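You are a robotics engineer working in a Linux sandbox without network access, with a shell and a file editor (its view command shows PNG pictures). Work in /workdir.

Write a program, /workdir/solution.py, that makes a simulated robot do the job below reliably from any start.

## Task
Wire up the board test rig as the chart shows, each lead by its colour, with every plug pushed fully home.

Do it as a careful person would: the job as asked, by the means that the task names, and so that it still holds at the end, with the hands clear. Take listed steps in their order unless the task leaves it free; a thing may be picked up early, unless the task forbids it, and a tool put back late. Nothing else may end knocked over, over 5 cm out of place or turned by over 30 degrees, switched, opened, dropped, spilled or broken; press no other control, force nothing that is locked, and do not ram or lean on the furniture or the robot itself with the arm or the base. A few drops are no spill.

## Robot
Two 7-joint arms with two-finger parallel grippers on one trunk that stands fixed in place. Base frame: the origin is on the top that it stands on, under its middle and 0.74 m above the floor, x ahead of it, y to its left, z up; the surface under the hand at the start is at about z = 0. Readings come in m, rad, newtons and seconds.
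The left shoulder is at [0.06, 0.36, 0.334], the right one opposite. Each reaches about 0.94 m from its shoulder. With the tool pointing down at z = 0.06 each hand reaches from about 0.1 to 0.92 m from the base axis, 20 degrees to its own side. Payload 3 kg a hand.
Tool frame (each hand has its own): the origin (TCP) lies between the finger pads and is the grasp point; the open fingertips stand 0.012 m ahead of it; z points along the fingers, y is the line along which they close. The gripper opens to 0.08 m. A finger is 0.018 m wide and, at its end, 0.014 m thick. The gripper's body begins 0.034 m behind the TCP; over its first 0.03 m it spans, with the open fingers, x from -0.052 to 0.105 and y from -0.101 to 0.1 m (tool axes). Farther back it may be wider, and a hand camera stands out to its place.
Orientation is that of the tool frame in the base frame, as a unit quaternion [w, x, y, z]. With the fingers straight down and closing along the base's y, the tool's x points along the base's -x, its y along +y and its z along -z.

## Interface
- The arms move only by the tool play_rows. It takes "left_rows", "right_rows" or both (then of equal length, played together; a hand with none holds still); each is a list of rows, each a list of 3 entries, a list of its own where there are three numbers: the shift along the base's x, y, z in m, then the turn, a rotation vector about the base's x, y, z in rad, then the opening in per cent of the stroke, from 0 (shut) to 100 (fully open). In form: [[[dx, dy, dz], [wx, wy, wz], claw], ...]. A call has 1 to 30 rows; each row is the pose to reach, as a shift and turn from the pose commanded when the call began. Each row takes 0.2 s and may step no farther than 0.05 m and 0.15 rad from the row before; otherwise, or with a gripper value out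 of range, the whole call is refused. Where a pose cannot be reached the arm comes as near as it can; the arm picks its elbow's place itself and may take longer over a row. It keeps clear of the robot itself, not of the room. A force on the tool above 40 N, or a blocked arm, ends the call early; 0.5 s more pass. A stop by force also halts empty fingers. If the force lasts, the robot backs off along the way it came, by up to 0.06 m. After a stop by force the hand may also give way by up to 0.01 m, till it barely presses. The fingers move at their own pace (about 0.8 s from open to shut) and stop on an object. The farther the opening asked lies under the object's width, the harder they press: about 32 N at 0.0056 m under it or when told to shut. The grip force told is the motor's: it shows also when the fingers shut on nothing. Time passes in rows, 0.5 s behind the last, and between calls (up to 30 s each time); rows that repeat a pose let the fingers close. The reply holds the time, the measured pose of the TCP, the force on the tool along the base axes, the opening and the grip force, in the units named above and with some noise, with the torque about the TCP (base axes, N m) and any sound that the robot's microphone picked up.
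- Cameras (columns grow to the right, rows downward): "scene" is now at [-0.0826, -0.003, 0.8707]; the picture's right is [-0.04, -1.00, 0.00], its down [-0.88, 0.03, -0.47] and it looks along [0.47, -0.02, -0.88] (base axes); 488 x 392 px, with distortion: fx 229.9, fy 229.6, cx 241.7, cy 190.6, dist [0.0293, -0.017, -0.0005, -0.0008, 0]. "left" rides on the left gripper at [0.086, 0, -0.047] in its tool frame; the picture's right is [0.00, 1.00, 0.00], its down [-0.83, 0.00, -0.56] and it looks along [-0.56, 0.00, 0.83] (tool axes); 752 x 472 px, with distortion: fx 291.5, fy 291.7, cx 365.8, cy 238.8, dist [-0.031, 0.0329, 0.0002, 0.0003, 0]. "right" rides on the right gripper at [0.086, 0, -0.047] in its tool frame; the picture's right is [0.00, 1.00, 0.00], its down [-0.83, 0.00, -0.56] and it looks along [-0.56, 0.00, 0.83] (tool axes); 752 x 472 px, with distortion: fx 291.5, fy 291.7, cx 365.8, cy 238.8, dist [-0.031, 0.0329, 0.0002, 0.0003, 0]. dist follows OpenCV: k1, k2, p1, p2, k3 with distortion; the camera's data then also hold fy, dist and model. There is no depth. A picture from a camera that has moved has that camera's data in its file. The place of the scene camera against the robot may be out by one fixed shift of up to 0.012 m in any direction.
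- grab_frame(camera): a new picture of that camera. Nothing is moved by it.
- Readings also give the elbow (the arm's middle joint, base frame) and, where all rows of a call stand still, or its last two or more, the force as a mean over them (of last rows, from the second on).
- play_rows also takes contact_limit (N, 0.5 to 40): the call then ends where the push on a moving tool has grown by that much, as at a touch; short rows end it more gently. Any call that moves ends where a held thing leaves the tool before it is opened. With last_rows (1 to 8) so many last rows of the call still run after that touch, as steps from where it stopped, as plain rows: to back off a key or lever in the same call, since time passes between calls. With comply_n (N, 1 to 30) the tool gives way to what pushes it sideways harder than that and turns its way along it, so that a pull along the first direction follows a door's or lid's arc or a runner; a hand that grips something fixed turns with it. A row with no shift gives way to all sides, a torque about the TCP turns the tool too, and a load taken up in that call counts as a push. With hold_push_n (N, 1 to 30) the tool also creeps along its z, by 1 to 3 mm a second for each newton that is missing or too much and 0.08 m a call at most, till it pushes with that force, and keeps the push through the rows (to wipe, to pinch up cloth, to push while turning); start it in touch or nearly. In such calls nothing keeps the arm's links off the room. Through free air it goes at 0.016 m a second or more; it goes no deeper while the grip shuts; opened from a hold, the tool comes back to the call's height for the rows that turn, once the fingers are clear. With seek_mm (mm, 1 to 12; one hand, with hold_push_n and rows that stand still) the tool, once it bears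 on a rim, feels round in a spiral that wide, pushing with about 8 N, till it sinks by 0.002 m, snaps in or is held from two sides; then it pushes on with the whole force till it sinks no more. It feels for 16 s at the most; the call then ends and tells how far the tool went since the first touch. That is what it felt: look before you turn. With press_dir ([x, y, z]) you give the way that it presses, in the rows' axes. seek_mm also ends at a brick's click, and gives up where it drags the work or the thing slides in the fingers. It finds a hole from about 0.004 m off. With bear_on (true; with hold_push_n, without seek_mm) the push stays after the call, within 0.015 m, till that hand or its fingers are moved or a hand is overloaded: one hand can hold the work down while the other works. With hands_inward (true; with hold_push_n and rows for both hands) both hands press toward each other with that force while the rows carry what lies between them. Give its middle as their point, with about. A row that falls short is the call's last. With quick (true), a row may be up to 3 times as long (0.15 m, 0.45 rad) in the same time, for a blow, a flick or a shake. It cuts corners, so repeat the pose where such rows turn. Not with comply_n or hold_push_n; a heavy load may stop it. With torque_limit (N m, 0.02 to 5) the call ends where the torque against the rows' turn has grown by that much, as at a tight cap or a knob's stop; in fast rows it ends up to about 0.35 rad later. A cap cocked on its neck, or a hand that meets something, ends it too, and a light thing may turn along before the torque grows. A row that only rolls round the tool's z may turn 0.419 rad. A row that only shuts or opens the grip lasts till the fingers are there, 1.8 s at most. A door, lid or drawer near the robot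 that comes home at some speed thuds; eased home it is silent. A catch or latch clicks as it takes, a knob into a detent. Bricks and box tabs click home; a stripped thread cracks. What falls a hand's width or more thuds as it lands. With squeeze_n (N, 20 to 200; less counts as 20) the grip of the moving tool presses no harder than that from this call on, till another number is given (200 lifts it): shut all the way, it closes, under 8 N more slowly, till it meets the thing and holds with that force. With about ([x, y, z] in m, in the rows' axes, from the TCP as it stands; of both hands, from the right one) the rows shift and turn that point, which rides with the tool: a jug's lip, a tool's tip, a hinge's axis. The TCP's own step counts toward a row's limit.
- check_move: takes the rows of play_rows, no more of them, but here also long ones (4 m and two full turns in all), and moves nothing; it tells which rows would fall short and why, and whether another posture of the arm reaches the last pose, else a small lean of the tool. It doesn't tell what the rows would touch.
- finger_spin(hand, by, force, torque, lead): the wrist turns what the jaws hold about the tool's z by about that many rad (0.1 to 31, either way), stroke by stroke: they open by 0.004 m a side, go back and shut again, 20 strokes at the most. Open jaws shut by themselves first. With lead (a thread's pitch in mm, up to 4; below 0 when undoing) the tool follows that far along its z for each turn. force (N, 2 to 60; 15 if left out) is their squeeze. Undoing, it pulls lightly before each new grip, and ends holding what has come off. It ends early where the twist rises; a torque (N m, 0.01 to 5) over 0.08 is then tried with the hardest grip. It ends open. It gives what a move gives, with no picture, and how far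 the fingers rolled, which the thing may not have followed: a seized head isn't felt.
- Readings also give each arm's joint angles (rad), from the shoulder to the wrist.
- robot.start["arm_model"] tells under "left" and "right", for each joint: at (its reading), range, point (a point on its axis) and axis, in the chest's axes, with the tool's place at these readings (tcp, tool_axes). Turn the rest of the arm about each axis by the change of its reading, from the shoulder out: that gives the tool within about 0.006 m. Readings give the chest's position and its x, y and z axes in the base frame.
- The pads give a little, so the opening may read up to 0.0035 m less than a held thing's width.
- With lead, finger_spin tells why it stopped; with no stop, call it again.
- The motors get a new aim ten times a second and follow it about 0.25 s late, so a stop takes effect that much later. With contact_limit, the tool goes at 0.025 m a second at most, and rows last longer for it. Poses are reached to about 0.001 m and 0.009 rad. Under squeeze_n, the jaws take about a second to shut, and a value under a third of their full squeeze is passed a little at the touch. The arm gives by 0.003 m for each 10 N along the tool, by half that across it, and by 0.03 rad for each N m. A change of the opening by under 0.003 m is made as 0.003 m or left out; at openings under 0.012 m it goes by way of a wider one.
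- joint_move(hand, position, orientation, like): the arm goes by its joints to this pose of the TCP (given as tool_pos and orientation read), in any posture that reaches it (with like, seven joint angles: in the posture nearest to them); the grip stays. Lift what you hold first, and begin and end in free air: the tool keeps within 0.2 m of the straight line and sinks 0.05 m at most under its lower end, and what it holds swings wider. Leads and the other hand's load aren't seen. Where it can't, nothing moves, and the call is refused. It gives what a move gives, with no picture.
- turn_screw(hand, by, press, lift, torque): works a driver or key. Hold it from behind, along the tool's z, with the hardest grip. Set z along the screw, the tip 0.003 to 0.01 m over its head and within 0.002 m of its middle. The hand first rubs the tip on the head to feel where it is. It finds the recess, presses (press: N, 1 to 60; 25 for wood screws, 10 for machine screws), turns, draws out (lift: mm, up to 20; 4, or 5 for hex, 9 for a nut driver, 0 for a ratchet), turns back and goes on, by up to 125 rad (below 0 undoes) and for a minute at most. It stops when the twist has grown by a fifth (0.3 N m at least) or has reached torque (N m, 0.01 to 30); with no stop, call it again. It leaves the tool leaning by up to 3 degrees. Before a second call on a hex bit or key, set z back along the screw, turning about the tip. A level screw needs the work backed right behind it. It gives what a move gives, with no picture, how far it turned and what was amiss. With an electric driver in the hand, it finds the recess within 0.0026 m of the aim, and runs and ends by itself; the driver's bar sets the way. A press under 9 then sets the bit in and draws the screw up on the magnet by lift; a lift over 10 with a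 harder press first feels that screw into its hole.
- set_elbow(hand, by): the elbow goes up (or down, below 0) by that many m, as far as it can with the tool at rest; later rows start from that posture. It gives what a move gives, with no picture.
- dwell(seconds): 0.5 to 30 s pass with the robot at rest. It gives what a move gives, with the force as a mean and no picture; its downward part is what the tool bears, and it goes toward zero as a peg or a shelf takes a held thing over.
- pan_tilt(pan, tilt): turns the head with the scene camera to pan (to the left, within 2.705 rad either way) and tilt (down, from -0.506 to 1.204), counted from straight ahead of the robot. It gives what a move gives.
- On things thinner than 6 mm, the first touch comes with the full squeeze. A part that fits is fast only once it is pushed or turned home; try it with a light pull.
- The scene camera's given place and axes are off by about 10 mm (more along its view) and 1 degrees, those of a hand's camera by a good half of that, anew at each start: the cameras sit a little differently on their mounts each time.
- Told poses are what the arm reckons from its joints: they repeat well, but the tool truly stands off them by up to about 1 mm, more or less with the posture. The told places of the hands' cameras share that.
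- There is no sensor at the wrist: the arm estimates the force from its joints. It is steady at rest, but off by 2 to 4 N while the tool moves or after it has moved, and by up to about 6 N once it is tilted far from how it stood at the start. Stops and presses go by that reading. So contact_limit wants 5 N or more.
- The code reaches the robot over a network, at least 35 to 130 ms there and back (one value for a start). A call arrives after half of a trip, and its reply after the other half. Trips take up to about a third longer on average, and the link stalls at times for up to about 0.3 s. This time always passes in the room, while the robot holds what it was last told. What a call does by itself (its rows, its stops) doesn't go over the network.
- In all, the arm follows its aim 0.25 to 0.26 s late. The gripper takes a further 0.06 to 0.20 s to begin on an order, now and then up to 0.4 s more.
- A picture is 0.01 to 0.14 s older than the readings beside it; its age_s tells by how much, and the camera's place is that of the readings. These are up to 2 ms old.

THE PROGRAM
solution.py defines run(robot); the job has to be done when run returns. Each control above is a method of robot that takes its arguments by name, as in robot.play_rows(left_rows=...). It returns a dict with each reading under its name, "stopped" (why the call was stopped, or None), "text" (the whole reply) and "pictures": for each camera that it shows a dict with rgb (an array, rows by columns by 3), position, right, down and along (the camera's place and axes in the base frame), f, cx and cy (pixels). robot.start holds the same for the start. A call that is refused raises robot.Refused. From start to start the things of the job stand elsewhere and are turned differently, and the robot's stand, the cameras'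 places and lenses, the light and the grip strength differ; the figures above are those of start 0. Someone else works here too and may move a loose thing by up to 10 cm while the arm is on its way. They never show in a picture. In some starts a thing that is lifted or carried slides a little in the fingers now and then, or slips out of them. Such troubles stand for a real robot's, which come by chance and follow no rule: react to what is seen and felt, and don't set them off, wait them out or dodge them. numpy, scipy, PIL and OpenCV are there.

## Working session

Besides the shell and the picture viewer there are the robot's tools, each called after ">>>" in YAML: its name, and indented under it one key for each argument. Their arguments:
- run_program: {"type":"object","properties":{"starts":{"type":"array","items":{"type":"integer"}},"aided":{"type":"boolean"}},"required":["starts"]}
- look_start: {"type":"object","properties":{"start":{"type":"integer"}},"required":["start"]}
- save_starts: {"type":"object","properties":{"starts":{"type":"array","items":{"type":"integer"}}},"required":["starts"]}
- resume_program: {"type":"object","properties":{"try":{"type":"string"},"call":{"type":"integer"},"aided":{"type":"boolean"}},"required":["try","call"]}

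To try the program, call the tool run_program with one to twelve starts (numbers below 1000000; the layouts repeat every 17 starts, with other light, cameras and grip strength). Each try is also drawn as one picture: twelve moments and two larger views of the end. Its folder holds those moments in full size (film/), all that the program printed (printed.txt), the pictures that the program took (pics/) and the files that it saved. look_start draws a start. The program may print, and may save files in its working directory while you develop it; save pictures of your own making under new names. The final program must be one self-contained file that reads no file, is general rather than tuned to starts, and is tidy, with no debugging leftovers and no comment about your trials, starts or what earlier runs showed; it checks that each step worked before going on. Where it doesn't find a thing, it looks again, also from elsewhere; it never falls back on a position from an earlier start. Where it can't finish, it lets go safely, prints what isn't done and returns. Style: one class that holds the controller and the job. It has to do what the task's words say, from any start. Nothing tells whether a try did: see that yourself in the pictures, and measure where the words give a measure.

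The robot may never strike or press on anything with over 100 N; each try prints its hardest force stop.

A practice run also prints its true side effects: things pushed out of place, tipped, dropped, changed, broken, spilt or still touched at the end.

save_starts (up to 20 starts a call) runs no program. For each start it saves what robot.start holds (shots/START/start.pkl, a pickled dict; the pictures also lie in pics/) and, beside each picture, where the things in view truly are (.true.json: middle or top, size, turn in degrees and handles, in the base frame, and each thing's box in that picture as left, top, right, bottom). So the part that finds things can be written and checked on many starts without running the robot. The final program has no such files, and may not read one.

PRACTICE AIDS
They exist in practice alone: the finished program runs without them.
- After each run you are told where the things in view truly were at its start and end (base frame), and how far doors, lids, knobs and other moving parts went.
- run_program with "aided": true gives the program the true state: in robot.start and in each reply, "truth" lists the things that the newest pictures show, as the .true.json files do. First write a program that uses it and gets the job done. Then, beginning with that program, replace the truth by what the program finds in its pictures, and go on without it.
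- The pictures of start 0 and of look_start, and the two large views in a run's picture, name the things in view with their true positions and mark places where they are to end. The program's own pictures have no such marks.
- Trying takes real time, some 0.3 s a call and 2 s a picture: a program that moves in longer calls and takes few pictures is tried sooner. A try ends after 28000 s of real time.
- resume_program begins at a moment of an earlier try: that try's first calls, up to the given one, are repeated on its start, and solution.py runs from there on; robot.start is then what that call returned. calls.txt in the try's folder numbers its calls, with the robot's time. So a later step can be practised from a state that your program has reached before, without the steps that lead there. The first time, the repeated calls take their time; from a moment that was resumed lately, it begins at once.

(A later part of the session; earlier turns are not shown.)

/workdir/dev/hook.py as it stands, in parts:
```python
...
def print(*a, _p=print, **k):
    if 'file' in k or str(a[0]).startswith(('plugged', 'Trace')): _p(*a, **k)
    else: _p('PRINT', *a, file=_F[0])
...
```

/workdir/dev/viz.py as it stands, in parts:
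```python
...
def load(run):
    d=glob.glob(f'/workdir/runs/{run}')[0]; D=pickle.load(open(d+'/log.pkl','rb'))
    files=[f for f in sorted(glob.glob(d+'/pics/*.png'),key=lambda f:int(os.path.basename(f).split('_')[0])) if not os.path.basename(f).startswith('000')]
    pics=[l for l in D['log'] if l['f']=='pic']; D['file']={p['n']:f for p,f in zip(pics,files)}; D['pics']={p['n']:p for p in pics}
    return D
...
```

```bash
cd /workdir; cat src/g_plan.py
```

```text
# ---------------------------------------------------------------- choosing grasps

HAND_POINTS = np.vstack([
    box_points((-0.022, 0.022), (-0.101, 0.101), (-0.034, -0.034), 0.011),
    box_points((-0.028, 0.028), (-0.103, 0.103), (-0.075, -0.055), 0.03),
    box_points((-0.052, -0.029), (-0.018, 0.018), (-0.045, -0.045), 0.004),
    box_points((-0.052, -0.052), (-0.018, 0.018), (-0.082, -0.045), 0.012),
    box_points((0.094, 0.094), (-0.022, 0.022), (-0.049, -0.049), 0.011),
    box_points((0.109, 0.109), (-0.022, 0.022), (-0.068, -0.068), 0.011)])


def clearance(tool, opening, rig, plugged):
    """How far the hand stays from the instruments and the plugs in them, at a pose and straight above it."""
    outer = opening / 2 + FINGER_THICKNESS
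    fingers = box_points((-0.009, 0.009), (-outer, outer), (-0.034, 0.012), 0.015)
    x, y, z = within(rig, place(tool, np.vstack([HAND_POINTS, fingers]))).T[..., None]
    blocks = [(0.0, *instrument) for instrument in INSTRUMENTS]
    blocks += [(0.042, SOCKETS[name] - 0.008, SOCKETS[name] + 0.008, SOCKET_HEIGHT + 0.006) for name in plugged]
    depth, right, left, top = np.array(blocks).T
    gaps = np.maximum([-depth - x, np.maximum(right - y, y - left), z - top], 0)
    return np.linalg.norm(gaps, axis=0).min()


def grasp_pose(plug, grasp):
    """The tool's pose for a grasp on a lying plug or its cable."""
    point = place(plug, grasp.point)
    point[2] = grasp.height + 0.012 * np.cos(grasp.tilt) + 0.009 * np.sin(grasp.tilt)
    return point, fingers_down(yaw_of(plug[1]) + grasp.yaw, grasp.tilt)


def under_fingers(points, tool, opening, margin=0.0):
    """The area of a bench map's points that lies under or between the open fingers."""
    frame = tool[0], heading(yaw_of(-tool[1]))
    return area_within(points, frame, (-0.011 - 2 * margin, 0.014 + margin), opening / 2 + FINGER_THICKNESS + margin)


def make_grasp(plug, point, yaw, skew, tilt, width):
    """A grasp at a point and yaw in the plug's frame. On the body, the fingertips stay above lying cables."""
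    on_body = point[0] > -BODY_LENGTH and np.linalg.norm(point) < BODY_LENGTH
    grasp = SimpleNamespace(point=point, yaw=yaw + skew, tilt=tilt, on_body=on_body, height=0.0012 if on_body else 0.0003,
                            behind=0.007, ahead=plug.pose[1][:, 0],
                            opening=(width + 0.018 * abs(np.sin(skew))) / np.cos(skew) + 0.009)
    tool = grasp_pose(plug.pose, grasp)
    grasp.bodies = under_fingers(plug.bodies, tool, grasp.opening)
    grasp.lying = under_fingers(plug.lying, tool, grasp.opening, 0.001)
    grasp.hanging = under_fingers(plug.hanging, tool, grasp.opening, 0.003)
    if on_body and grasp.lying > 12:
        grasp.height = 0.0042
    grasp.tool = grasp_pose(plug.pose, grasp)
    return grasp


def can_take(arm, rig, plugged, grasp):
    """Whether the wrist can turn that far, which is farther inward than outward, and the hand has room."""
    return (-1.6 < inward(arm) * yaw_of(-grasp.tool[1]) < 2.9
            and clearance(grasp.tool, grasp.opening, rig, plugged) > 0.0045)


def misses_near(tool, missed):
    return sum(np.linalg.norm(tool[0][:2] - point[:2]) < 0.008 for point in missed)


def hold_on(tool, plug, grasp):
    """The pose in the tool of a plug that lay flat and that the fingers have centred and squared."""
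    rotation = heading(yaw_of(-tool[1]))
    front = np.r_[tool[0][:2], plug.shape.half_height] - rotation @ grasp.point
    return compose(invert(tool), (front, rotation))


def plugging_grasp(arm, rig, plugged, missed, plug, name):
    """The cost of the best grasp with which this arm can take a plug and push it into a socket, and that grasp."""
    options, point, socket = [], np.array([-GRIP_BACK, 0, 0]), (socket_point(rig, name), rig[1])
    for share, tilt in itertools.product(np.arange(0, 0.81, 0.2), np.arange(0.25, 0.56, 0.025)):
        skew = -np.clip(yaw_of(plug.pose[1]), -share, share)
        grasp = make_grasp(plug, point, 0.0, skew, tilt, 2 * plug.shape.half_width)
        home = compose(socket, invert(hold_on(grasp.tool, plug, grasp)))
        if (grasp.bodies < 10 and misses_near(grasp.tool, missed) < 2 and can_take(arm, rig, plugged, grasp)
                and clearance(home, 2 * plug.shape.half_width + 0.009, rig, []) > 0.002):
            cost = 3 * tilt + 3 * skew ** 2 + share / 10 + (grasp.lying > 12) + min(grasp.hanging / 50, 4)
            options.append((cost, grasp, home))
    options = sorted(options, key=lambda option: option[0])[:25]
    costs = [cost + max(least_strain(arm, pose) for pose in (grasp.tool, shifted(grasp.tool, [0, 0, 0.11]), home))
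             for cost, grasp, home in options]
    return (min(costs), options[np.argmin(costs)][1]) if options and min(costs) < 10 else (np.inf, None)


def socket_grasp(rig, plug, socket):
    """The most upright grasp on a plug in a socket that leaves the hand room to push it home."""
    grasp = SimpleNamespace(point=np.array([-GRIP_BACK, 0, 0]), yaw=0.0, on_body=True, behind=0.007,
                            height=SOCKET_HEIGHT - plug.shape.half_height + 0.0012,
                            opening=2 * plug.shape.half_width + 0.009)
    for grasp.tilt in np.arange(0.25, 0.56, 0.025):
        if clearance(grasp_pose(socket, grasp), grasp.opening, rig, []) > 0.002:
            break
    grasp.tool = grasp_pose((plug.pose[0], socket[1]), grasp)
    return grasp


def fetching_grasp(arm, rig, plugged, missed, plug):
    """The cost of the best grasp anywhere on a plug or its cable, to bring it to a better place, and that grasp."""
    options = []
    for index, frame in enumerate(plug.cable):
        point, rotation = compose(invert(plug.pose), frame)
        width = 2 * plug.shape.half_width if index < 2 else 0.007
        for skew, tilt in itertools.product(np.arange(-0.9, 0.91, 0.3), (0.0, 0.2, 0.4)):
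            grasp = make_grasp(plug, point, yaw_of(rotation), skew, tilt, width)
            grasp.behind, grasp.ahead = 0.01 * index, frame[1][:, 0]
            if can_take(arm, rig, plugged, grasp):
                options.append((grasp.bodies / 4 + grasp.lying / (150 if grasp.on_body else 25) + grasp.hanging / 100
                                + 4 * np.sin(skew) ** 2 + tilt + 3 * misses_near(grasp.tool, missed)
                                + (0 if grasp.on_body else 0.5 + 0.25 * index), grasp))
    options = sorted(options, key=lambda option: option[0])[:50]
    costs = [cost + max(least_strain(arm, shifted(grasp.tool, [0, 0, up])) for up in (0, 0.11)) for cost, grasp in options]
    return (min(costs), options[np.argmin(costs)][1]) if options and min(costs) < 60 else (np.inf, None)


def sweep_start(rig, plugged, plug, tool):
    """How far aside the shut fingers come down, clear of the hanging cables, to push them out of the way."""
    options = [(np.inf, np.zeros(3))]
    for distance, angle in itertools.product(np.arange(0, 0.046, 0.0075), np.arange(16) * np.pi / 8):
        shift = distance * rig[1] @ heading(angle)[:, 0]
        start = shifted(tool, shift + [0, 0, 0.01])
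        if clearance(start, 0.0, rig, plugged) > 0.004:
            taut = max(distance * np.cos(angle), 0)
            options.append((under_fingers(plug.hanging, start, 0.0, 0.003) / 25 + 25 * distance + 80 * taut, shift))
    return min(options, key=lambda option: option[0])[1]


# ---------------------------------------------------------------- choosing places and the order

def clear_spots(rig, bench, colour, wanted, other_end):
    """Places for a plug to lie in front of the rig, with their costs, the best first.

    A good place is clear of the other leads, near the rig's y = wanted, and on that side of the
    lead's other end, which is at y = other_end.
    """
    others = [lead for name, lead in bench.leads.items() if name != colour]
    unseen = bench.grid[~bench.seen][::9]
    points = within(rig, np.vstack([lead.raised for lead in others] + [unseen]))
    weights = np.concatenate([np.full(len(lead.raised), 1.5 + 2 * lead.hangs) + lead.wide for lead in others]
                             + [np.full(len(unseen), 2.0)])
    options = []
    for depth, width in itertools.product(np.arange(0.08, 0.161, 0.01), np.arange(0.05, 0.25, 0.007)):
        y = other_end + width * np.sign(wanted - other_end)
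        covered = weights @ np.exp(-((points[:, 0] + depth) / 0.03) ** 2 - ((points[:, 1] - y) / 0.028) ** 2) / 200
        cost = covered + 4 * abs(y - wanted) + 8 * abs(depth - 0.1) + 15 * max(width - 0.17, 0)
        options.append((cost, place(rig, [-depth, y, 0])))
    return sorted(options, key=lambda option: option[0])


def landing_path(arm, rig, spot, grasp):
    """Tool poses that lower the far plug of a hanging lead onto a spot and lead the held plug round in a U.

    The held plug always points the way it goes, so that the lead comes to lie without a twist.
    """
    side, top = inward(arm), HANG_HEIGHT - grasp.behind
    return [(place((spot, rig[1]), [-back, side * aside, max(top - drop, 0.13)]),
             rig[1] @ heading(0, -lean) @ fingers_down(side * yaw, grasp.tilt))
            for back, aside, drop, yaw, lean in ((0.02, 0.02, 0.0, 2.7, 0.1), (0.02, 0.02, 0.06, 2.7, 0.2),
                                                 (0.07, 0.025, 0.15, 2.7, 0.35), (0.11, 0.035, 0.25, 2.5, 0.4),
                                                 (0.09, 0.07, 0.32, 1.3, 0.35))]


def landing_spot(arm, rig, bench, colour, names, grasp):
    """The cost of the best place for a lead's far plug while the held one goes to names[0], and that place."""
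    options = [(cost + max(least_strain(arm, pose) for pose in landing_path(arm, rig, spot, grasp)), spot)
               for cost, spot in clear_spots(rig, bench, colour, SOCKETS[names[1]], SOCKETS[names[0]])[:90:3]]
    return min(options, key=lambda option: option[0])


def laying_pose(arm, rig, spots, grasp):
    """The tool's pose that lays a held plug on the best of some spots, pointing at the rig."""
    options = [(cost, (spot + [-grasp.behind, 0, min(grasp.tool[0][2], 0.017)], fingers_down(0, grasp.tilt)))
               for cost, spot in spots[:120:2]]
    return min(options, key=lambda option: option[0] + least_strain(arm, option[1]))[1]


def pair_up(rig, plugs, names):
    """Pairs of a plug and a socket's name, the best first: a lead's two ends are not to cross."""
    def across(plug, name):
        return SOCKETS[name] - within(rig, plug.middle)[1]

    pairs = list(itertools.product(plugs, names))
    if len(plugs) == len(names) == 2:
        right, left = zip(sorted(plugs, key=lambda plug: plug.middle[1]), sorted(names, key=SOCKETS.get))
        pairs = [pair for pair, outward in ((right, -1), (left, 1)) if outward * across(*pair) > -0.02] or [right, left]
    return sorted(pairs, key=lambda pair: abs(across(*pair)))


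def covering(rig, names, plug):
    """How badly a lead that hangs between two sockets would cover a loose plug."""
    right, left = sorted(SOCKETS[name] for name in names)
    middle = (right + left) / 2
    path = np.array([[0, left], [-0.07, left], [-0.19, middle + 0.025], [-0.19, middle - 0.025], [-0.07, right], [0, right]])
    point = within(rig, plug.middle)[:2]
    distance = min(segment_distance(point, start, end) for start, end in zip(path, path[1:]))
    return np.exp(-(distance / 0.025) ** 2) * np.interp(-point[0], (0.05, 0.08, 0.16), (3.0, 1.0, 0.5))


def best_order(rig, wiring, loose, colours):
    """The order in which the leads get least in each other's way; one free plug is enough to take a lead."""
    def mostly_least(costs):
        return min(costs, default=0) + 0.3 * max(costs, default=0)

    cost = {(first, later): mostly_least([covering(rig, wiring[first], plug) for plug in loose[later]])
            + mostly_least([plug.crowding[later] for plug in loose[first]])
            + 1.5 * abs(SOCKETS[wiring[first][0]] - SOCKETS[wiring[first][1]])
            for first, later in itertools.permutations(colours, 2)}
    return min(itertools.permutations(colours),
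               key=lambda order: sum(map(cost.get, itertools.combinations(order, 2))))
```

```bash
cd /workdir; cat src/h_job.py
```

```text
# ---------------------------------------------------------------- the controller and the job

class RigWirer:
    """One hand works at a time while the other waits aside. A step that fails raises RuntimeError."""

    def __init__(self, robot):
        self.robot = robot
        self.state = robot.start
        self.hand = None
        self.arms, self.nominal, self.opening, self.mount_error, self.rigs = {}, {}, {}, {}, {}
        for hand in HANDS:
            self.arms[hand] = arm_model(robot.start["arm_model"][hand], np.array(robot.start["chest position"]))
            self.nominal[hand] = compose(invert(self.pose(hand)), told_pose(robot.start["pictures"][hand]))
            self.opening[hand] = robot.start[hand + "_finger_gap"]
            self.mount_error[hand] = np.zeros(6)
        self.wiring = {}
        self.plugged = {}
        self.loose = {colour: [] for colour in PLUGS}
        self.missed = []
        self.held = None

    # ------------------------------------------------------------ readings and motion

    @property
    def arm(self):
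        return self.arms[self.hand]

    @property
    def rig(self):
        return self.rigs[self.hand]

    @property
    def gap(self):
        return self.state[self.hand + "_finger_gap"]

    @property
    def force(self):
        return np.array(self.state.get(self.hand + "_mean force", self.state[self.hand + "_force"]))

    @property
    def angles(self):
        return np.array(self.state[self.hand + "_joint angles"])

    def pose(self, hand=None):
        hand = hand or self.hand
        rotation = Rotation.from_quat(np.roll(self.state[hand + "_orientation"], -1))
        return np.array(self.state[hand + "_tool_pos"]), rotation.as_matrix()

    def look(self):
        picture = self.robot.grab_frame(camera=self.hand)["pictures"][self.hand]
        return make_view(picture, self.nominal[self.hand], self.mount_error[self.hand])

    def play(self, shift=(0, 0, 0), swing=(0, 0, 0), step=0.02, hold=0, **limits):
        """Shifts and turns the tool evenly. With limits, tells whether one of them stopped the motion."""
        count = int(np.clip(np.ceil(max(np.linalg.norm(shift) / step, np.linalg.norm(swing) / 0.1)), 1, 30 - hold))
        claw = float(np.clip(100 * self.opening[self.hand] / STROKE, 0, 100))
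        rows = [[[float(v) * k / count for v in shift], [float(v) * k / count for v in swing], claw]
                for k in [*range(1, count + 1), *[count] * hold]]
        self.state = self.robot.play_rows(**{self.hand + "_rows": rows}, **limits)
        if self.state["stopped"] and not limits:
            raise RuntimeError(self.state["stopped"])
        return bool(self.state["stopped"])

    def move(self, goal, **options):
        """A short straight move. With limits, tells whether one of them stopped it."""
        position, rotation = self.pose()
        stopped = self.play(goal[0] - position, turn_between(rotation, goal[1]), **options)
        if not stopped and np.linalg.norm(self.pose()[0] - goal[0]) > 0.008:
            raise RuntimeError("the arm fell short of its goal")
        return stopped

    def set_fingers(self, opening):
        if abs(opening - self.opening[self.hand]) > 0.001:
            self.opening[self.hand] = opening
            self.play(hold=2)

    def travel(self, *goals, tolerance=0.015, onward=None):
        """A long move near the straight lines through some poses, in postures that keep the elbow in and up.

        With a lead in the hand it is slow, and ends as soon as the cable pulls.
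        """
        path = plan_path(self.arm, self.angles, [self.pose(), *goals], onward, tolerance)
        if path is None:
            raise RuntimeError("the way is out of the arm's reach")
        for (position, rotation), like in path:
            if self.held:
                here = self.pose()
                if self.play(position - here[0], turn_between(here[1], rotation), step=0.01, contact_limit=10):
                    raise RuntimeError("the lead is caught or has left the fingers")
                actual, planned = strain(self.arm, np.array([self.angles, like]))
                if actual < planned + 6 and np.linalg.norm(self.pose()[0] - position) < 0.005:
                    continue
            quaternion = np.roll(Rotation.from_matrix(rotation).as_quat(), 1)
            try:
                self.state = self.robot.joint_move(hand=self.hand, position=position.tolist(),
                                                   orientation=quaternion.tolist(), like=like.tolist())
            except self.robot.Refused:
                self.move((position, rotation))
            if self.state["stopped"]:
                raise RuntimeError(self.state["stopped"])

    def rise(self, height=CLEAR_HEIGHT):
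        """Takes the hand straight up, and frees the open fingers of a cable that holds them back."""
        for attempt in range(5):
            up = height - self.pose()[0][2]
            if up < 0.01 or not self.play([0, 0, up], step=0.006, contact_limit=10) or self.held:
                return
            self.shed_cable(1 + attempt // 2)
        raise RuntimeError("a cable holds the hand back")

    def shed_cable(self, reach):
        """A cable hangs on the ledge of a pad: the fingers open wide and give way to the side it pulls to."""
        position, rotation = self.pose()
        side = rotation[:, 1] * np.sign(self.force @ rotation[:, 1])
        self.play([0, 0, np.clip(0.075 - position[2], -0.02 * reach, 0)])
        self.opening[self.hand] = 0.07
        self.play(0.04 * reach * side, step=0.008, contact_limit=10)

    def park(self):
        self.rise()
        self.travel((PARK * [1, -inward(self.arm), 1], fingers_down(0, 0.7)), tolerance=0.05)

    def use(self, hand):
        if hand != self.hand:
            self.park()
            self.hand = hand
            self.travel((np.array([0.42, -0.2 * inward(self.arms[hand]), 0.35]), fingers_down()), tolerance=0.05)

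    # ------------------------------------------------------------ finding the rig

    def find_rig(self):
        """Parks the hands, spots the rig with the head and measures it with each hand's camera."""
        for self.hand in HANDS:
            self.set_fingers(0.0)
            self.park()
        pan, tilt = self.state["head pan, tilt"]
        for turn_by, lift_by in ((0, 0), (0, 0.15), (0.3, 0.1), (-0.3, 0.1)):
            if turn_by or lift_by:
                self.state = self.robot.pan_tilt(pan=pan + turn_by, tilt=tilt - lift_by)
            guess = spot_rig(make_view(self.robot.grab_frame(camera="scene")["pictures"]["scene"]))
            if guess:
                break
        else:
            raise RuntimeError("the rig was not found")
        for hand in HANDS:
            self.use(hand)
            guess = self.measure_rig(guess)
            self.look_down(place(guess, [-0.17, -0.2 * inward(self.arms[hand]), 0]), 0.24)

    def measure_rig(self, guess):
        """Pictures of the sockets from several sides give the rig's pose and how the camera sits."""
        side = 1 if self.hand == "left" else -1
        for extra in (0.0, 0.03, -0.03):
            pictures, rig = [], None
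            for back, aside, height, yaw, tilt in ((0.10, 0.10, 0.15, 0.0, 0.5), (0.09, 0.02, 0.10, 0.3, 0.4),
                                                   (0.09, 0.14, 0.10, -0.3, 0.4), (0.07, 0.06, 0.07, 0.0, 0.2)):
                self.travel((place(rig or guess, [-back, side * aside + extra, height]),
                             fingers_down(side * yaw, tilt)), tolerance=0.025)
                pictures.append(self.robot.grab_frame(camera=self.hand)["pictures"][self.hand])
                rig = rig or match_sockets(make_view(pictures[-1]), guess)
                if rig is None:
                    break
            self.rise()
            result = rig and adjust(pictures, self.nominal[self.hand], rig)
            if result:
                self.rigs[self.hand], self.mount_error[self.hand] = result
                return self.rig
        raise RuntimeError("the sockets were not found")

    # ------------------------------------------------------------ finding the plugs

    def free_sockets(self, colour):
        return [name for name in self.wiring[colour] if name not in self.plugged]

    def look_down(self, point, height=0.15, nearest=-0.09):
        """Maps the bench from above a point and notes the loose plugs that show."""
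        if point[1] * inward(self.arm) > 0.2 and len(self.rigs) == 2:
            self.use("left" if point[1] > 0 else "right")
        x, y, _ = within(self.rig, point)
        self.rise()
        self.travel((place(self.rig, [min(x, nearest) + 0.065, y, height]), self.rig[1] @ fingers_down(0, -0.35)))
        bench = bench_map(self.look(), self.rig, self.plugged)
        bench.leads, bench.plugs = map_leads(bench, self.rig, self.plugged), {}
        for colour in self.wiring:
            count = len(self.free_sockets(colour))
            found = bench.plugs[colour] = find_plugs(bench, self.rig, colour)[:count] if count else []
            for plug in found:
                survey_plug(plug, bench.leads)
            unseen = [old for old in self.loose[colour] if (height > 0.2 or not on_map(bench, old.middle))
                      and all(np.linalg.norm(old.middle - plug.middle) > 0.03 for plug in found)]
            self.loose[colour] = (found + unseen)[:count]
        return bench

    def locate(self, colour):
        """A bench map from right above a lead's loose plugs; searches the bench if they are not where last seen."""
        search = [(-0.17, y, 0.24) for y in (0.25, -0.25)] + [(-0.1, y, 0.15) for y in np.arange(-0.3, 0.41, 0.14)]
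        search += [(-0.26, y, 0.24) for y in (0.35, 0.12, -0.12, -0.35)]
        for looks in range(22):
            if self.loose[colour]:
                points = [plug.middle for plug in self.loose[colour]]
                point = np.mean(points, 0) if np.ptp(points, axis=0).max() < 0.09 else points[0]
                del self.loose[colour][0]
                bench = self.look_down(point)
                if any(np.linalg.norm(plug.middle - point) < 0.06 or looks > 2 for plug in bench.plugs[colour]):
                    return bench
            elif search:
                x, y, height = search.pop(0)
                self.look_down(place(self.rig, [x, y, 0]), height)
        raise LookupError("no loose plug was found")

    # ------------------------------------------------------------ handling a plug

    def check_hold(self, shape):
        if not 2 * shape.half_width - 0.0028 < self.gap < shape.widest:
            raise RuntimeError("the plug is not between the fingers")

    def take(self, plug, grasp, bench):
        """Shuts the fingers on a plug or its cable, after a second look from close by.

        Among hanging cables the fingers come down shut and push them aside, so that none gets between them.
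        """
        tool = grasp.tool
        self.missed.append(tool[0])
        self.travel((np.r_[tool[0][:2], CLEAR_HEIGHT], tool[1]), onward=tool)
        self.opening[self.hand] = 0.0 if grasp.hanging > 4 else grasp.opening
        self.move(shifted(tool, [0, 0, 0.046]), hold=1)
        if grasp.on_body:
            pose, fits = fit_plug(self.look(), grey_near(bench, plug.middle), plug.colour, plug.pose,
                                  [0.002, 0.003, 0.001, 0.05, 0.03, 0.06], 10.0)
            if fits.sum() > 20 and fits.mean() > 0.4:
                tool = grasp_pose(pose, grasp)
            elif grasp.hanging + grasp.lying == 0:
                raise RuntimeError("the plug is no longer where it was seen")
        above = shifted(tool, [0, 0, 0.0145 - grasp.height])
        if self.opening[self.hand] == 0:
            start = shifted(above, sweep_start(self.rig, self.plugged, plug, tool))
            self.move(shifted(start, [0, 0, 0.032]), hold=1)
            self.move(start, step=0.005, contact_limit=8)
            self.move(above, step=0.005, contact_limit=8)
            self.set_fingers(grasp.opening)
        else:
            self.move(shifted(above, [0, 0, 0.006]))
        self.move(tool, step=0.003, contact_limit=7)
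        if np.linalg.norm(self.pose()[0] - tool[0]) > 0.0065 - grasp.height / 2:
            raise RuntimeError("something lies under the hand")
        self.set_fingers(0.0)
        if grasp.on_body:
            self.check_hold(plug.shape)
        elif not EMPTY_GAP < self.gap < 0.008:
            raise RuntimeError("the cable is not between the fingers")
        self.missed.pop()

    def draw_back(self, grasp):
        """Brings the held plug far enough from the rig to pass up between the plugs that are in."""
        room = within(self.rig, self.pose()[0])[0] + min(0.08 + grasp.behind, 0.14)
        if room > 0.002:
            self.play(-room * self.rig[1][:, 0] + [0, 0, 0.002], step=0.005, contact_limit=25)

    def lift(self, plug, grasp):
        """Draws a plug out from under the cables that cross it and lifts it."""
        x, y, _ = within(plug.pose, plug.hanging).T
        crossing = x[(np.abs(y) < 0.008) & (x > -0.02 - 2 * grasp.behind) & (x < plug.shape.pin + 0.003)]
        if len(crossing) > 10:
            self.play(-min(plug.shape.pin + 0.006 - np.median(crossing), 0.045) * grasp.ahead + [0, 0, 0.003],
                      step=0.005, contact_limit=8)
        self.draw_back(grasp)
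        self.rise(CARRY_HEIGHT)

    def lay_out(self, step):
        """Lifts a whole lead till it hangs free of all others, and lands its far plug on a clear spot."""
        y = inward(self.arm) * np.clip(inward(self.arm) * self.pose()[0][1], -0.3, 0.1)
        apex = np.array([self.rig[0][0] - 0.12, y, HANG_HEIGHT - step.grasp.behind]), fingers_down(0, -0.2)
        path = landing_path(self.arm, self.rig, step.landing, step.grasp)
        self.travel(apex, onward=path[0], tolerance=0.025)
        self.travel(*path, onward=(step.landing + [0.02, 0, CARRY_HEIGHT], fingers_down(0, step.grasp.tilt)))
        self.loose[step.plug.colour] = [step.plug, SimpleNamespace(middle=step.landing, crowding=step.plug.crowding)]

    def lay_down(self, step):
        """Lays the held plug on a clear place, trailing it so that it lies straight."""
        plug, grasp = step.plug, step.grasp
        other_end = SOCKETS[step.names[1]] if step.landing is None else within(self.rig, step.landing)[1]
        spots = clear_spots(self.rig, step.overview, plug.colour, SOCKETS[step.names[0]], other_end)
        pose = laying_pose(self.arm, self.rig, spots, grasp)
        trail = np.array([0 if grasp.on_body else min(grasp.behind, 0.04), 0, 0])
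        self.travel((np.r_[(pose[0] + trail)[:2], CARRY_HEIGHT], pose[1]), onward=pose)
        self.move(shifted(pose, trail + [0, 0, 0.04]))
        self.move(pose, step=0.005, contact_limit=7)
        plug.middle = pose[0] + [grasp.behind, 0, 0]
        self.release()

    def release(self):
        self.held = None
        self.set_fingers(max(self.gap + 0.009, 0.015))
        self.rise(FREE_HEIGHT)

    def let_go(self):
        """After a step that failed: lays down whatever is held and takes the hand up out of the way."""
        if self.held and self.gap > EMPTY_GAP:
            try:
                self.draw_back(self.held.grasp)
                self.rise(CARRY_HEIGHT)
                self.lay_down(self.held)
            except RuntimeError as trouble:
                print(f"The plug is put down on the spot: {trouble}")
        if self.opening[self.hand] == 0 and self.gap > EMPTY_GAP:
            self.play([0, 0, min(0.018 - self.pose()[0][2], 0)], step=0.005, contact_limit=8)
            self.release()
        self.held = None
        self.rise(FREE_HEIGHT)

    def carry_out(self, step):
        """Takes a plug and, if the grasp is fit for that, plugs it in; else lays it down in a better place."""
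        plug, grasp = step.plug, step.grasp
        self.take(plug, grasp, step.bench)
        self.held, hold = step, hold_on(self.pose(), plug, grasp)
        self.lift(plug, grasp)
        if step.landing is not None:
            self.lay_out(step)
        if not step.plugging:
            return self.lay_down(step)
        self.check_hold(plug.shape)
        socket, step.at_socket = self.aim(plug, step.names[0], hold), True
        self.push_home(plug.shape, socket, hold, self.enter(plug.shape, socket, hold))
        self.leave_socket(plug, step.names[0])

    def leave_socket(self, plug, name):
        self.plugged[name], self.held = plug.colour, None
        self.loose[plug.colour] = [other for other in self.loose[plug.colour] if other is not plug]
        self.set_fingers(2 * plug.shape.half_width + 0.009)
        self.play(self.rig[1] @ [-0.012, 0, 0.03], step=0.012)
        self.rise(FREE_HEIGHT)

    def aim(self, plug, name, hold):
        """Carries the plug to its socket and looks past it; gives the socket's pose as the camera sees it."""
        socket = socket_point(self.rig, name), self.rig[1]
        side = np.sign(within(socket, self.pose()[0])[1]) or 1.0

        def tool_at(back, aside, up):
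            return compose(socket, compose((np.array([-plug.shape.pin - back, aside, up]), np.eye(3)), invert(hold)))

        self.travel(tool_at(0.035, 0.018 * side, 0.045), onward=tool_at(-plug.shape.pin, 0, 0))
        for aside in (0.018, -0.018, 0.0):
            self.move(tool_at(0.012, aside * side, 0.028), hold=1)
            self.check_hold(plug.shape)
            offset = socket_offset(self.look(), self.rig, name, self.plugged)
            if offset is not None:
                return shifted(socket, offset)
        return socket

    def depth(self, shape, socket, hold):
        return within(socket, place(self.pose(), hold[0]))[0] + shape.pin

    def enter(self, shape, socket, hold):
        """Feeds the pin into the socket gently; feels for the hole, also higher and lower, if it meets the rim."""
        axis = socket[1][:, 0]
        start = compose(shifted(socket, -(shape.pin + 0.005) * axis), invert(hold))
        self.move(shifted(start, [0, 0, 0.024] - 0.004 * axis))
        self.move(shifted(start, -0.002 * axis), step=0.008)
        for up in (0.0, 0.005, -0.005):
            self.move(shifted(start, [0, 0, up]), hold=2)
            self.check_hold(shape)
            rest = self.force
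            self.play(0.0105 * axis, step=0.0012, hold=2, contact_limit=12)
            if self.depth(shape, socket, hold) < 0.0025:
                self.play(-0.003 * axis, hold=1)
                self.play(hold=3, hold_push_n=12, seek_mm=4, press_dir=axis.tolist())
            if self.depth(shape, socket, hold) > 0.0025:
                return rest
            self.play(-0.005 * axis)
        raise RuntimeError("the pin does not enter the socket")

    def push_home(self, shape, socket, hold, rest):
        """Pushes till the plug snaps home. One that jams is pitched in the fingers, and is worked up and down."""
        axis, aimed = socket[1][:, 0], self.pose()[0]
        for up in (0.0, -0.002, 0.002, -0.004, 0.004):
            depth = min(self.depth(shape, socket, hold), 0.5 * shape.pin)
            start = compose(shifted(socket, (depth - shape.pin) * axis + [0, 0, up]), invert(hold))[0]
            if "snap" not in str(self.state.get("heard")) and np.linalg.norm(start - aimed) > 0.001:
                self.play(start - aimed, step=0.004, hold=2)
                aimed = start
            while "snap" not in str(self.state.get("heard")):
                push, depth = (rest - self.force) @ axis, self.depth(shape, socket, hold)
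                if push > 33 or depth > shape.pin + 0.004:
                    break
                shift = np.clip(shape.pin - depth + 0.001, 0.0015, (37 - push) / 3300) * axis
                stopped = self.play(shift, step=0.0012, hold=2, contact_limit=40)
                aimed = self.pose()[0] if stopped else aimed + shift
            else:
                return
            if depth > shape.pin + 0.004:
                break
        self.play(self.pose()[0] - aimed)
        raise RuntimeError("the plug does not snap home")

    # ------------------------------------------------------------ the job

    def next_step(self, colour):
        """Looks at a lead and chooses which hand takes which of its plugs, how, and for which socket.

        A loose lead that crosses another loose one is laid out anew. The held plug then goes to the
        socket on the hand's inward side, because the wrist turns far enough only that way.
        """
        free = self.free_sockets(colour)
        middle = np.mean([SOCKETS[name] for name in self.wiring[colour]])
        overview = self.look_down(place(self.rig, [-0.16, middle, 0]), 0.24)
        tangled = len(free) == 2 and any(self.lift_wanted(colour, other) for other in crossing_leads(overview.leads, colour))
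        bench = self.locate(colour)
        pairs = pair_up(self.rig, bench.plugs[colour], free)
        for plugging in (True, False):
            steps = []
            for hand in HANDS:
                arm, rig = self.arms[hand], self.rigs[hand]
                if tangled:
                    pairs = [(plug, max(free, key=lambda name: inward(arm) * SOCKETS[name])) for plug in bench.plugs[colour]]
                for rank, (plug, name) in enumerate(pairs):
                    names = sorted(self.wiring[colour], key=name.__ne__)
                    scene = arm, rig, self.plugged, self.missed, plug
                    cost, grasp = plugging_grasp(*scene, name) if plugging else fetching_grasp(*scene)
                    extra, landing = 1.5 * rank, None
                    if grasp and tangled:
                        extra, landing = landing_spot(arm, rig, overview, colour, names, grasp)
                    if grasp and extra < np.inf:
                        steps.append(SimpleNamespace(
                            cost=cost + extra - 2 * plug.clarity + (hand != self.hand), hand=hand, plug=plug, grasp=grasp,
                            names=names, plugging=plugging, landing=landing, bench=bench, overview=overview, at_socket=False))
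            if steps:
                return min(steps, key=lambda step: step.cost)
        raise LookupError("a plug lies where no hand can take it")

    def lift_wanted(self, colour, other):
        middles = [np.mean([SOCKETS[name] for name in self.wiring[lead]]) for lead in (colour, other)]
        return abs(middles[0] - middles[1]) > 0.3

    def attempt(self, action, *arguments):
        """Does something; if that fails, says why and frees the hand. Tells whether it worked."""
        for act in (lambda: action(*arguments), self.let_go, self.let_go):
            try:
                act()
                return act != self.let_go
            except (RuntimeError, self.robot.Refused) as trouble:
                print(f"Trouble: {trouble}")
        return False

    def advance(self, colour):
        step = self.next_step(colour)
        self.use(step.hand)
        if not self.attempt(self.carry_out, step) and step.names[0] not in self.plugged and step.at_socket:
            self.check_socket(colour, step.names[0])

    def connect(self, colour):
        attempts, self.missed = 0, []
        while self.free_sockets(colour) and attempts < 6:
            count = len(self.plugged)
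            try:
                self.attempt(self.advance, colour)
            except LookupError as trouble:
                print(f"The {colour} lead has to wait: {trouble}")
                return
            attempts = 0 if len(self.plugged) > count else attempts + 1

    def check_socket(self, colour, name):
        """Looks at a socket from above. A plug that stands out of it is pushed home, a missing one is noted."""
        was_in = self.plugged.pop(name, None)
        for aside in (0.0, 0.03, -0.03):
            bench = self.look_down(place(self.rig, [0, SOCKETS[name] + aside, 0]), 0.15, nearest=-0.03)
            socket = socket_point(self.rig, name), self.rig[1]
            plug = plug_at_socket(bench, socket, colour)
            if plug and was_in and within(socket, plug.pose[0])[0] > -0.0015:
                self.plugged[name] = colour
                return
            if plug and (aside or not was_in):
                return self.reseat(plug, name, bench)

    def reseat(self, plug, name, bench):
        socket = socket_point(self.rig, name), self.rig[1]
        grasp = socket_grasp(self.rig, plug, socket)
        self.travel((np.r_[grasp.tool[0][:2], CLEAR_HEIGHT], grasp.tool[1]), onward=grasp.tool)
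        self.opening[self.hand] = grasp.opening
        self.move(shifted(grasp.tool, [0, 0, 0.03]), hold=2)
        if self.move(grasp.tool, step=0.003, contact_limit=7):
            raise RuntimeError("something lies under the hand")
        self.set_fingers(0.0)
        self.check_hold(plug.shape)
        self.held = SimpleNamespace(plug=plug, grasp=grasp, landing=None, overview=bench,
                                    names=sorted(self.wiring[plug.colour], key=name.__ne__))
        self.push_home(plug.shape, socket, compose(invert(self.pose()), plug.pose), self.force)
        self.leave_socket(plug, name)

    def wire_up(self):
        self.wiring = CHART
        self.find_rig()
        for _ in range(4):
            colours = [colour for colour in self.wiring if self.free_sockets(colour)]
            while colours:
                colour, *colours = best_order(self.rig, self.wiring, self.loose, colours)
                self.connect(colour)
            for name in sorted(self.plugged, key=lambda name: inward(self.arm) * SOCKETS[name]):
                self.attempt(self.check_socket, self.plugged[name], name)
            if not any(map(self.free_sockets, self.wiring)):
                return

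    def run(self):
        if not self.attempt(self.wire_up):
            self.attempt(self.wire_up)
        self.attempt(self.park)
        for colour in self.wiring:
            for name in self.free_sockets(colour):
                print(f"Not done: the {colour} lead is not in the socket {name}.")


def run(robot):
    RigWirer(robot).run()
```

```bash
cd /workdir; cat dev/hook.py; cat dev/mk.sh; ls dev; ls runs; ls runs/015_start7 runs/015_start7/pics | head -80; cat runs/015_start7/notes.txt | head -60
```

```text
# ================= practice only
import pickle as _pk, functools as _ft, traceback as _tb
np.set_printoptions(precision=1, suppress=True, linewidth=250)
_LOG = []; _F = [None]; _ST = SimpleNamespace(n=0, pic=None, truth=None, clock=0)
def _say(*a): print(*a, file=_F[0], flush=True)
def _pose(p): return '%s e%s' % (np.asarray(p[0]) * 1000, Rotation.from_matrix(p[1]).as_euler('xyz', degrees=True))
def _fmt(v):
    if isinstance(v, tuple) and len(v) == 2 and getattr(v[1], 'shape', 0) == (3, 3): return _pose(v)
    if isinstance(v, np.ndarray): return str(v * 1000) if v.size <= 7 else 'arr'
    if isinstance(v, SimpleNamespace):
        if hasattr(v, 'clarity'): return '<%s %s yaw %.0f c%.2f>' % (v.colour, v.middle * 1000, np.degrees(yaw_of(v.pose[1])), v.clarity)
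        if hasattr(v, 'tilt'): return '<at %s yaw %.1f tilt %.2f b%d l%d h%d>' % (v.point[:2] * 1000, v.yaw, v.tilt, v.bodies, v.lying, v.hanging)
        if hasattr(v, 'plugging'): return '%s %s %s >%s %s land %s cost %.1f' % ('PLUG' if v.plugging else 'FETCH', v.hand[0], _fmt(v.plug), v.names[0], _fmt(v.grasp), _fmt(v.landing), v.cost)
        if hasattr(v, 'plugs'): return ' '.join(_fmt(p) for c in v.plugs for p in v.plugs[c])
        return '_'
    if isinstance(v, (list, tuple)): return '(' + ', '.join(_fmt(x) for x in v) + ')'
    if isinstance(v, dict): return '{}'
    if isinstance(v, float): return '%.3f' % v
    return str(v)[:60]
def _slim(v):
    if isinstance(v, SimpleNamespace):
        if hasattr(v, 'grid'): return ('bench', _slim(v.view))
        if hasattr(v, 'plugging'): return SimpleNamespace(**{k: _slim(x) for k, x in vars(v).items()})
        if hasattr(v, 'lens') or hasattr(v, 'clarity'): return SimpleNamespace(**{k: x for k, x in vars(v).items() if k not in ('rgb', 'bodies', 'lying', 'hanging')})
        return v
    if isinstance(v, np.ndarray): return v if v.size < 400 else None
    if isinstance(v, (list, tuple)): return type(v)(_slim(x) for x in v)
    if isinstance(v, dict): return {k: _slim(x) for k, x in v.items()}
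    return v if isinstance(v, (str, int, float, type(None), np.number)) else None
class _Proxy:
    def __init__(s, r): s.r = r; s.start = r.start; s.Refused = r.Refused
    def __getattr__(s, name):
        def call(**kw):
            _ST.n += 1
            try: l = getattr(s.r, name)(**kw)
            except s.r.Refused as e: _say('   #%d REFUSED' % _ST.n, name, e, np.array(kw.get('position', 0)) * 1000, np.array(kw.get('like', 0))); raise
            if name == 'grab_frame':
                _ST.pic = (_ST.n + 4, kw['camera']); _ST.truth = l.get('truth')
                _LOG.append(dict(f='pic', n=_ST.n, cam=kw['camera'], truth=_ST.truth, pic={k: v for k, v in l['pictures'][kw['camera']].items() if k != 'rgb'}))
                _say('   #%d PIC' % _ST.n); return l
            h = kw.get('hand') or ('left' if 'left_rows' in kw else 'right'); _ST.clock = l['clock']
            cmd = np.array(kw[h + '_rows'][-1][0]) * 1000 if name == 'play_rows' else ''
            _say('   #%d %s %s t%.0f' % (_ST.n, name[:5], h[0], l['clock']), cmd, '->', np.array(l[h + '_tool_pos']) * 1000, 'F', np.array(l.get(h + '_mean force', l[h + '_force'])), 'g%.1f' % (l[h + '_finger_gap'] * 1000),
                 'q', np.array(l[h + '_joint angles']) if name != 'play_rows' or kw.get('contact_limit') == 10 else '', l.get('heard') or '', 'STOP ' + l['stopped'][:130] if l['stopped'] else '', l['text'][:300] if 'seek_mm' in kw else '')
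            _LOG.append(dict(f='call', n=_ST.n, name=name, hand=h, state={k: v for k, v in l.items() if k not in ('pictures', 'text', 'truth')}))
            return l
        return call
def _wrap(f, method, before, cond=lambda a, k: True):
    @_ft.wraps(f)
    def g(*a, **k):
        b = a[1:] if method else a
        if before: _say('>', f.__name__, _fmt([x for x in b if not hasattr(x, 'grid')]))
        try: r = f(*a, **k)
        except Exception as e:
            if before: _say('!!', f.__name__, repr(e))
            raise
        if not cond(a, k): return r
        if f.__name__ == 'look': r.pic = _ST.pic; return r
        if f.__name__ == 'fit_plug': _say('=', 'fit', _pose(a[3]), '->', _pose(r[0]), '%d/%d' % (r[1].sum(), len(r[1])))
        elif r is not None or not before: _say('=', f.__name__, _fmt(r))
        _LOG.append(dict(f=f.__name__, n=_ST.n, args=_slim(b), kw=k, ret=_slim(r), pic=_ST.pic))
        if f.__name__ in ('take', 'aim') and _ST.truth:
            col = b[0].colour if f.__name__ != 'look_down' else 'none'
            _say('  truth', [(np.array(t['centre']) * 1000, t['yaw'] + 90, t['tilt']) for t in _ST.truth if t['name'] == col + ' test plug'])
        return r
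    return g
for _n in ('take', 'carry_out', 'lay_out', 'aim', 'enter', 'push_home', 'next_step', 'let_go', 'lay_down', 'shed_cable', 'reseat', 'check_socket', 'measure_rig', 'locate', 'check_plugs', 'read_chart', 'pull_out'):
    if hasattr(RigWirer, _n): setattr(RigWirer, _n, _wrap(getattr(RigWirer, _n), True, True))
for _n in ('look_down', 'look'): setattr(RigWirer, _n, _wrap(getattr(RigWirer, _n), True, False))
for _n in ('adjust', 'socket_offset', 'best_order', 'sweep_start', 'laying_pose', 'plug_at_socket', 'hold_on'):
    if _n != 'hold_on': globals()[_n] = _wrap(globals()[_n], False, False)
fit_plug = _wrap(fit_plug, False, False, lambda a, k: a[5] not in (4.0, 5.0))
def print(*a, _p=print, **k):
    if 'file' in k or str(a[0]).startswith(('plugged', 'Trace')): _p(*a, **k)
    else: _p('PRINT', *a, file=_F[0])
def run(robot):
    _F[0] = open('notes.txt', 'w'); w = RigWirer(_Proxy(robot))
    try: w.run()
    except Exception: _say(_tb.format_exc()); print('Trace', _tb.format_exc()[-400:])
    print('plugged', len(w.plugged), 't', _ST.clock, 'calls', _ST.n)
    _pk.dump(dict(log=_LOG, rigs=w.rigs, nominal=w.nominal, error=w.mount_error, plugged=w.plugged), open('log.pkl', 'wb'))
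cd /workdir; cat src/[a-h]_*.py > dev/sol.py
if [ "$1" = final ]; then cp dev/sol.py solution.py; else cat dev/sol.py dev/hook.py $1 > solution.py; fi
python3 -c "import solution" && python3 -m pyflakes dev/sol.py 2>/dev/null; rm -rf __pycache__
base.py
cam.py
ed.py
ev.py
ex1.py
ex2.py
ex3.py
ex4.py
ex5.py
ex6.py
ex7.py
hook.py
kin.py
mk.sh
mont.py
mot.py
over.py
pics.py
sock.py
sol.py
src_v1
src_v2
t20.py
t21.py
t22.py
t23.py
t24.py
tops.py
viz.py
002_start2
003_start0
004_start0
004_start12
004_start14
004_start2
005_start0
006_start0
006_start2
007_start0
007_start2
007_start5
008_start0
008_start2
008_start5
009_start0
009_start12
009_start14
009_start2
009_start5
010_start14
011_start12
011_start3
011_start8
012_start1
012_start14
013_start14
013_start8
014_start16
014_start5
015_start1
015_start12
015_start14
015_start2
015_start3
015_start7
runs/015_start7:
calls.txt
film
film.png
log.pkl
notes.txt
pics
printed.txt
solution.py

runs/015_start7/pics:
000_left.json
000_left.png
000_right.json
000_right.png
000_scene.json
000_scene.png
011_scene.json
011_scene.png
018_left.json
018_left.png
020_left.json
020_left.png
022_left.json
022_left.png
028_scene.json
028_scene.png
035_left.json
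035_left.png
037_left.json
037_left.png
039_left.json
039_left.png
   #1 play_ l t2 [0. 0. 0.] -> [567.  246.7 343.3] F [ 0.  0. -0.] g0.0 q    
   #2 joint l t4  -> [569.4 253.4 379.6] F [-0.7 -0.9 -0.3] g0.0 q [ 0.9 -0.2 -0.6  2.1 -0.1  1.1  0.3]   
   #3 joint l t7  -> [572.7 260.5 416.1] F [ 0.8  0.2 -0.9] g0.0 q [ 2.   0.5 -2.   2.1  0.5  1.2 -0.2]   
   #4 joint l t9  -> [599.7 329.8 781. ] F [ 2.2  0.8 -2.3] g0.0 q [ 2.1  0.3 -2.3  1.4  0.4  1.3 -0.2]   
   #5 play_ r t11 [0. 0. 0.] -> [ 578.6 -246.7  299.9] F [-0.3 -0.7 -0.5] g0.0 q    
   #6 joint r t13  -> [ 579.9 -252.8  336.7] F [-0.4  0.7 -0.6] g0.0 q [ 1.  -0.1 -0.8  2.2 -0.1  1.   0.3]   
   #7 joint r t16  -> [ 582.3 -259.7  373.5] F [-1.5  2.4  1.3] g0.0 q [ 2.   0.5 -1.9  2.1  0.5  1.1 -0.2]   
   #8 joint r t18  -> [ 599.7 -330.5  780.1] F [-1.3  2.2 -0.1] g0.0 q [ 2.1  0.4 -2.3  1.4  0.4  1.3 -0.2]   
   #9 PIC
   #10 joint r t19  -> [ 599.9 -330.2  779.6] F [-1.1  2.3  0. ] g0.0 q [ 2.1  0.4 -2.3  1.4  0.4  1.3 -0.2]   
   #11 joint l t21  -> [461.6 229.9 449.9] F [ 1.5  0.6 -0.2] g0.0 q [ 2.2  1.  -2.3  2.3  0.8  1.5 -0.4]   
   #12 joint l t22  -> [419.8 199.7 349.8] F [ 0.6 -0.3 -0.2] g0.0 q [ 2.4  1.  -2.2  2.5  0.8  1.4 -0.2]   
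> measure_rig ([518.1 -32.6  -0. ] e[0. 0. 0.])
   #13 joint l t24  -> [418.7 111.2 217.4] F [ 1.9 -0.4 -1.3] g0.0 q [ 2.5  0.8 -1.7  2.7  1.1  0.7 -0. ]   
   #14 joint l t26  -> [417.9  67.1 149.8] F [ 1.3  0.5 -0.9] g0.0 q [ 2.2  0.5 -1.2  2.7  0.8  0.1  0.3]   
   #15 PIC
   #16 joint l t27  -> [418.5  97.9 149.9] F [ 0.9 -1.  -1.5] g0.0 q [ 2.2  0.4 -1.3  2.7  0.8 -0.   0.2]   
   #17 PIC
   #18 joint l t28  -> [418.2  37.6 149.6] F [ 1.5  1.1 -1.4] g0.0 q [ 2.2  0.5 -1.2  2.6  0.5  0.1  0.6]   
   #19 PIC
!! measure_rig RuntimeError('the sockets were not found')
PRINT Trouble: the sockets were not found
> let_go ()
   #20 play_ l t33 [  0.    0.  100.4] -> [417.5  37.3 250.5] F [ 1.5 -0.2 -1.2] g0.0 q [ 2.7  0.6 -1.8  2.6  0.4  0.4  0.6]   
   #21 joint l t35  -> [520.  201.9 548.7] F [ 2.7  0.7 -2. ] g0.0 q [ 2.2  1.  -2.3  2.2  0.9  1.1 -0.3]   
   #22 joint l t38  -> [599.9 330.  780.2] F [ 3.  -0.2 -2. ] g0.0 q [ 2.1  0.4 -2.3  1.4  0.4  1.3 -0.2]   
   #23 joint r t38  -> [ 599.9 -330.3  779.9] F [-0.9  2.4  0.6] g0.0 q [ 2.1  0.4 -2.3  1.4  0.4  1.3 -0.2]   
   #24 PIC
   #25 joint r t39  -> [ 599.9 -330.3  779.9] F [-0.9  2.4  0.6] g0.0 q [ 2.1  0.4 -2.3  1.4  0.4  1.3 -0.2]   
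   #26 joint l t42  -> [461.7 229.6 449.1] F [ 1.2 -0.3  0.2] g0.0 q [ 2.2  1.  -2.3  2.3  0.8  1.5 -0.4]   
   #27 joint l t43  -> [419.7 199.6 350. ] F [ 1.4  0.1 -0.1] g0.0 q [ 2.4  1.  -2.2  2.5  0.8  1.4 -0.2]   
> measure_rig ([518.2 -32.5  -0. ] e[0. 0. 0.])
   #28 joint l t44  -> [418.5 111.5 216.6] F [ 1.8  0.2 -0.8] g0.0 q [ 2.5  0.8 -1.7  2.7  1.1  0.7 -0. ]   
   #29 joint l t46  -> [418.   67.8 150.6] F [ 1.7  0.2 -1.2] g0.0 q [ 2.2  0.5 -1.3  2.7  0.8  0.1  0.3]   
   #30 PIC
   #31 joint l t47  -> [417.9  97.9 150.5] F [ 2.7  0.2 -1.3] g0.0 q [ 2.2  0.4 -1.3  2.7  0.8 -0.   0.2]   
   #32 PIC
   #33 joint l t49  -> [418.2  37.5 150.1] F [ 1.1  0.2 -0.9] g0.0 q [ 2.2  0.5 -1.2  2.7  0.4  0.1  0.6]   
   #34 PIC
!! measure_rig RuntimeError('the sockets were not found')
PRINT Trouble: the sockets were not found
> let_go ()
   #35 play_ l t54 [ 0.   0.  99.9] -> [417.6  37.9 250.2] F [ 1.8  0.2 -1.2] g0.0 q [ 2.7  0.6 -1.8  2.6  0.4  0.4  0.5]   
   #36 joint l t56  -> [520.  202.8 549. ] F [ 2.2 -0.1 -2.8] g0.0 q [ 2.2  1.  -2.3  2.2  0.9  1.1 -0.3]   
   #37 joint l t58  -> [600.3 330.6 780.2] F [ 2.6 -0.2 -3.6] g0.0 q [ 2.1  0.4 -2.3  1.4  0.4  1.3 -0.2]   
```

View /workdir/runs/015_start7/pics/018_left.png

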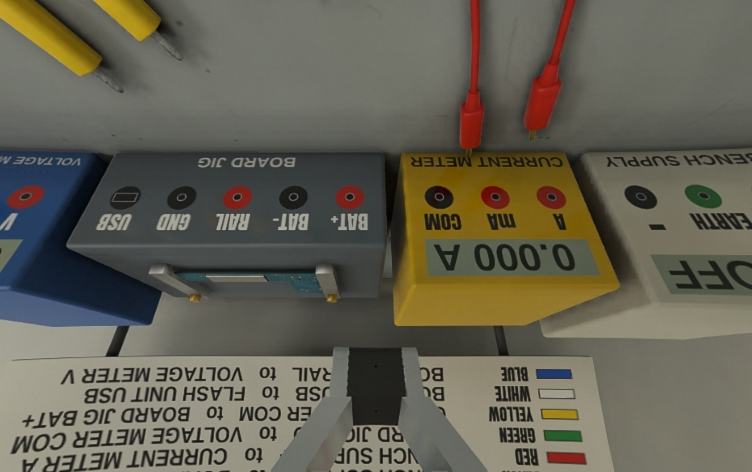

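```bash
cd /workdir; cat dev/viz.py; python3 - <<'E'
import json
t=json.load(open('shots/7/pics/000_scene.true.json')) if __import__('os').path.exists('shots/7/pics/000_scene.true.json') else None
import glob; print(glob.glob('shots/7/*')+glob.glob('shots/7/pics/*'))
E
```

```text
import sys; sys.path.insert(0,'/workdir/dev')
from sol import *
def crop(view,share,pose,shape,size=240,half=None,text=''):
    c=project(view,place(pose,[-0.014,0,0])); d=within(view.pose,place(pose,[-0.014,0,0]))[2]
    half=half or 0.03*291/d; k=size/(2*half)
    M=np.array([[-k,0,size/2+k*c[0]],[0,-k,size/2+k*c[1]]])
    a=cv2.warpAffine(view.rgb,M,(size,size),flags=cv2.INTER_CUBIC); a=np.clip(a*(120/max(np.median(view.rgb),40)),0,255).astype(np.uint8)
    b=cv2.warpAffine((share*255).astype(np.uint8),M,(size,size),flags=cv2.INTER_LINEAR); b=np.dstack([b]*3)
    pts,_=outline(view,pose,shape)
    for p in np.r_[project(view,place(pose,pts)),project(view,place(pose,[[shape.pin,0,0]]))]:
        q=M@np.r_[p,1]
        cv2.circle(b,(int(q[0]*8),int(q[1]*8)),8,(255,0,255),-1,cv2.LINE_AA,3); cv2.circle(a,(int(q[0]*8),int(q[1]*8)),4,(0,255,255),-1,cv2.LINE_AA,3)
    cv2.putText(a,text,(2,12),0,0.4,(255,0,255),1)
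    return np.hstack([a,b])
def sheet(ims,cols,out='/tmp/m.png'):
    H=max(i.shape[0] for i in ims);W=max(i.shape[1] for i in ims)
    M=np.zeros((H*((len(ims)+cols-1)//cols),W*cols,3),np.uint8)
    for k,im in enumerate(ims): M[k//cols*H:k//cols*H+im.shape[0],k%cols*W:k%cols*W+im.shape[1]]=im
    cv2.imwrite(out,M[...,::-1])
import pickle,glob,os
np.set_printoptions(precision=1,suppress=True,linewidth=200)
def load(run):
    d=glob.glob(f'/workdir/runs/{run}')[0]; D=pickle.load(open(d+'/log.pkl','rb'))
    files=[f for f in sorted(glob.glob(d+'/pics/*.png'),key=lambda f:int(os.path.basename(f).split('_')[0])) if not os.path.basename(f).startswith('000')]
    pics=[l for l in D['log'] if l['f']=='pic']; D['file']={p['n']:f for p,f in zip(pics,files)}; D['pics']={p['n']:p for p in pics}
    return D
def getview(D,n):
    p=D['pics'][n]; pic=dict(p['pic'],rgb=cv2.imread(D['file'][n])[...,::-1].copy()); h=p['cam']
    return make_view(pic,D['nominal'][h],D['error'][h]) if h!='scene' else make_view(pic)
def getbench(D,n,plugged=()):
    rig=D['rigs'][D['pics'][n]['cam']]; return bench_map(getview(D,n),rig,plugged),rig
['shots/7/start.pkl', 'shots/7/pics', 'shots/7/pics/000_scene.png', 'shots/7/pics/000_left.json', 'shots/7/pics/000_left.png', 'shots/7/pics/000_scene.json', 'shots/7/pics/000_scene.true.json', 'shots/7/pics/000_right.true.json', 'shots/7/pics/000_right.png', 'shots/7/pics/000_left.true.json', 'shots/7/pics/000_right.json']
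```

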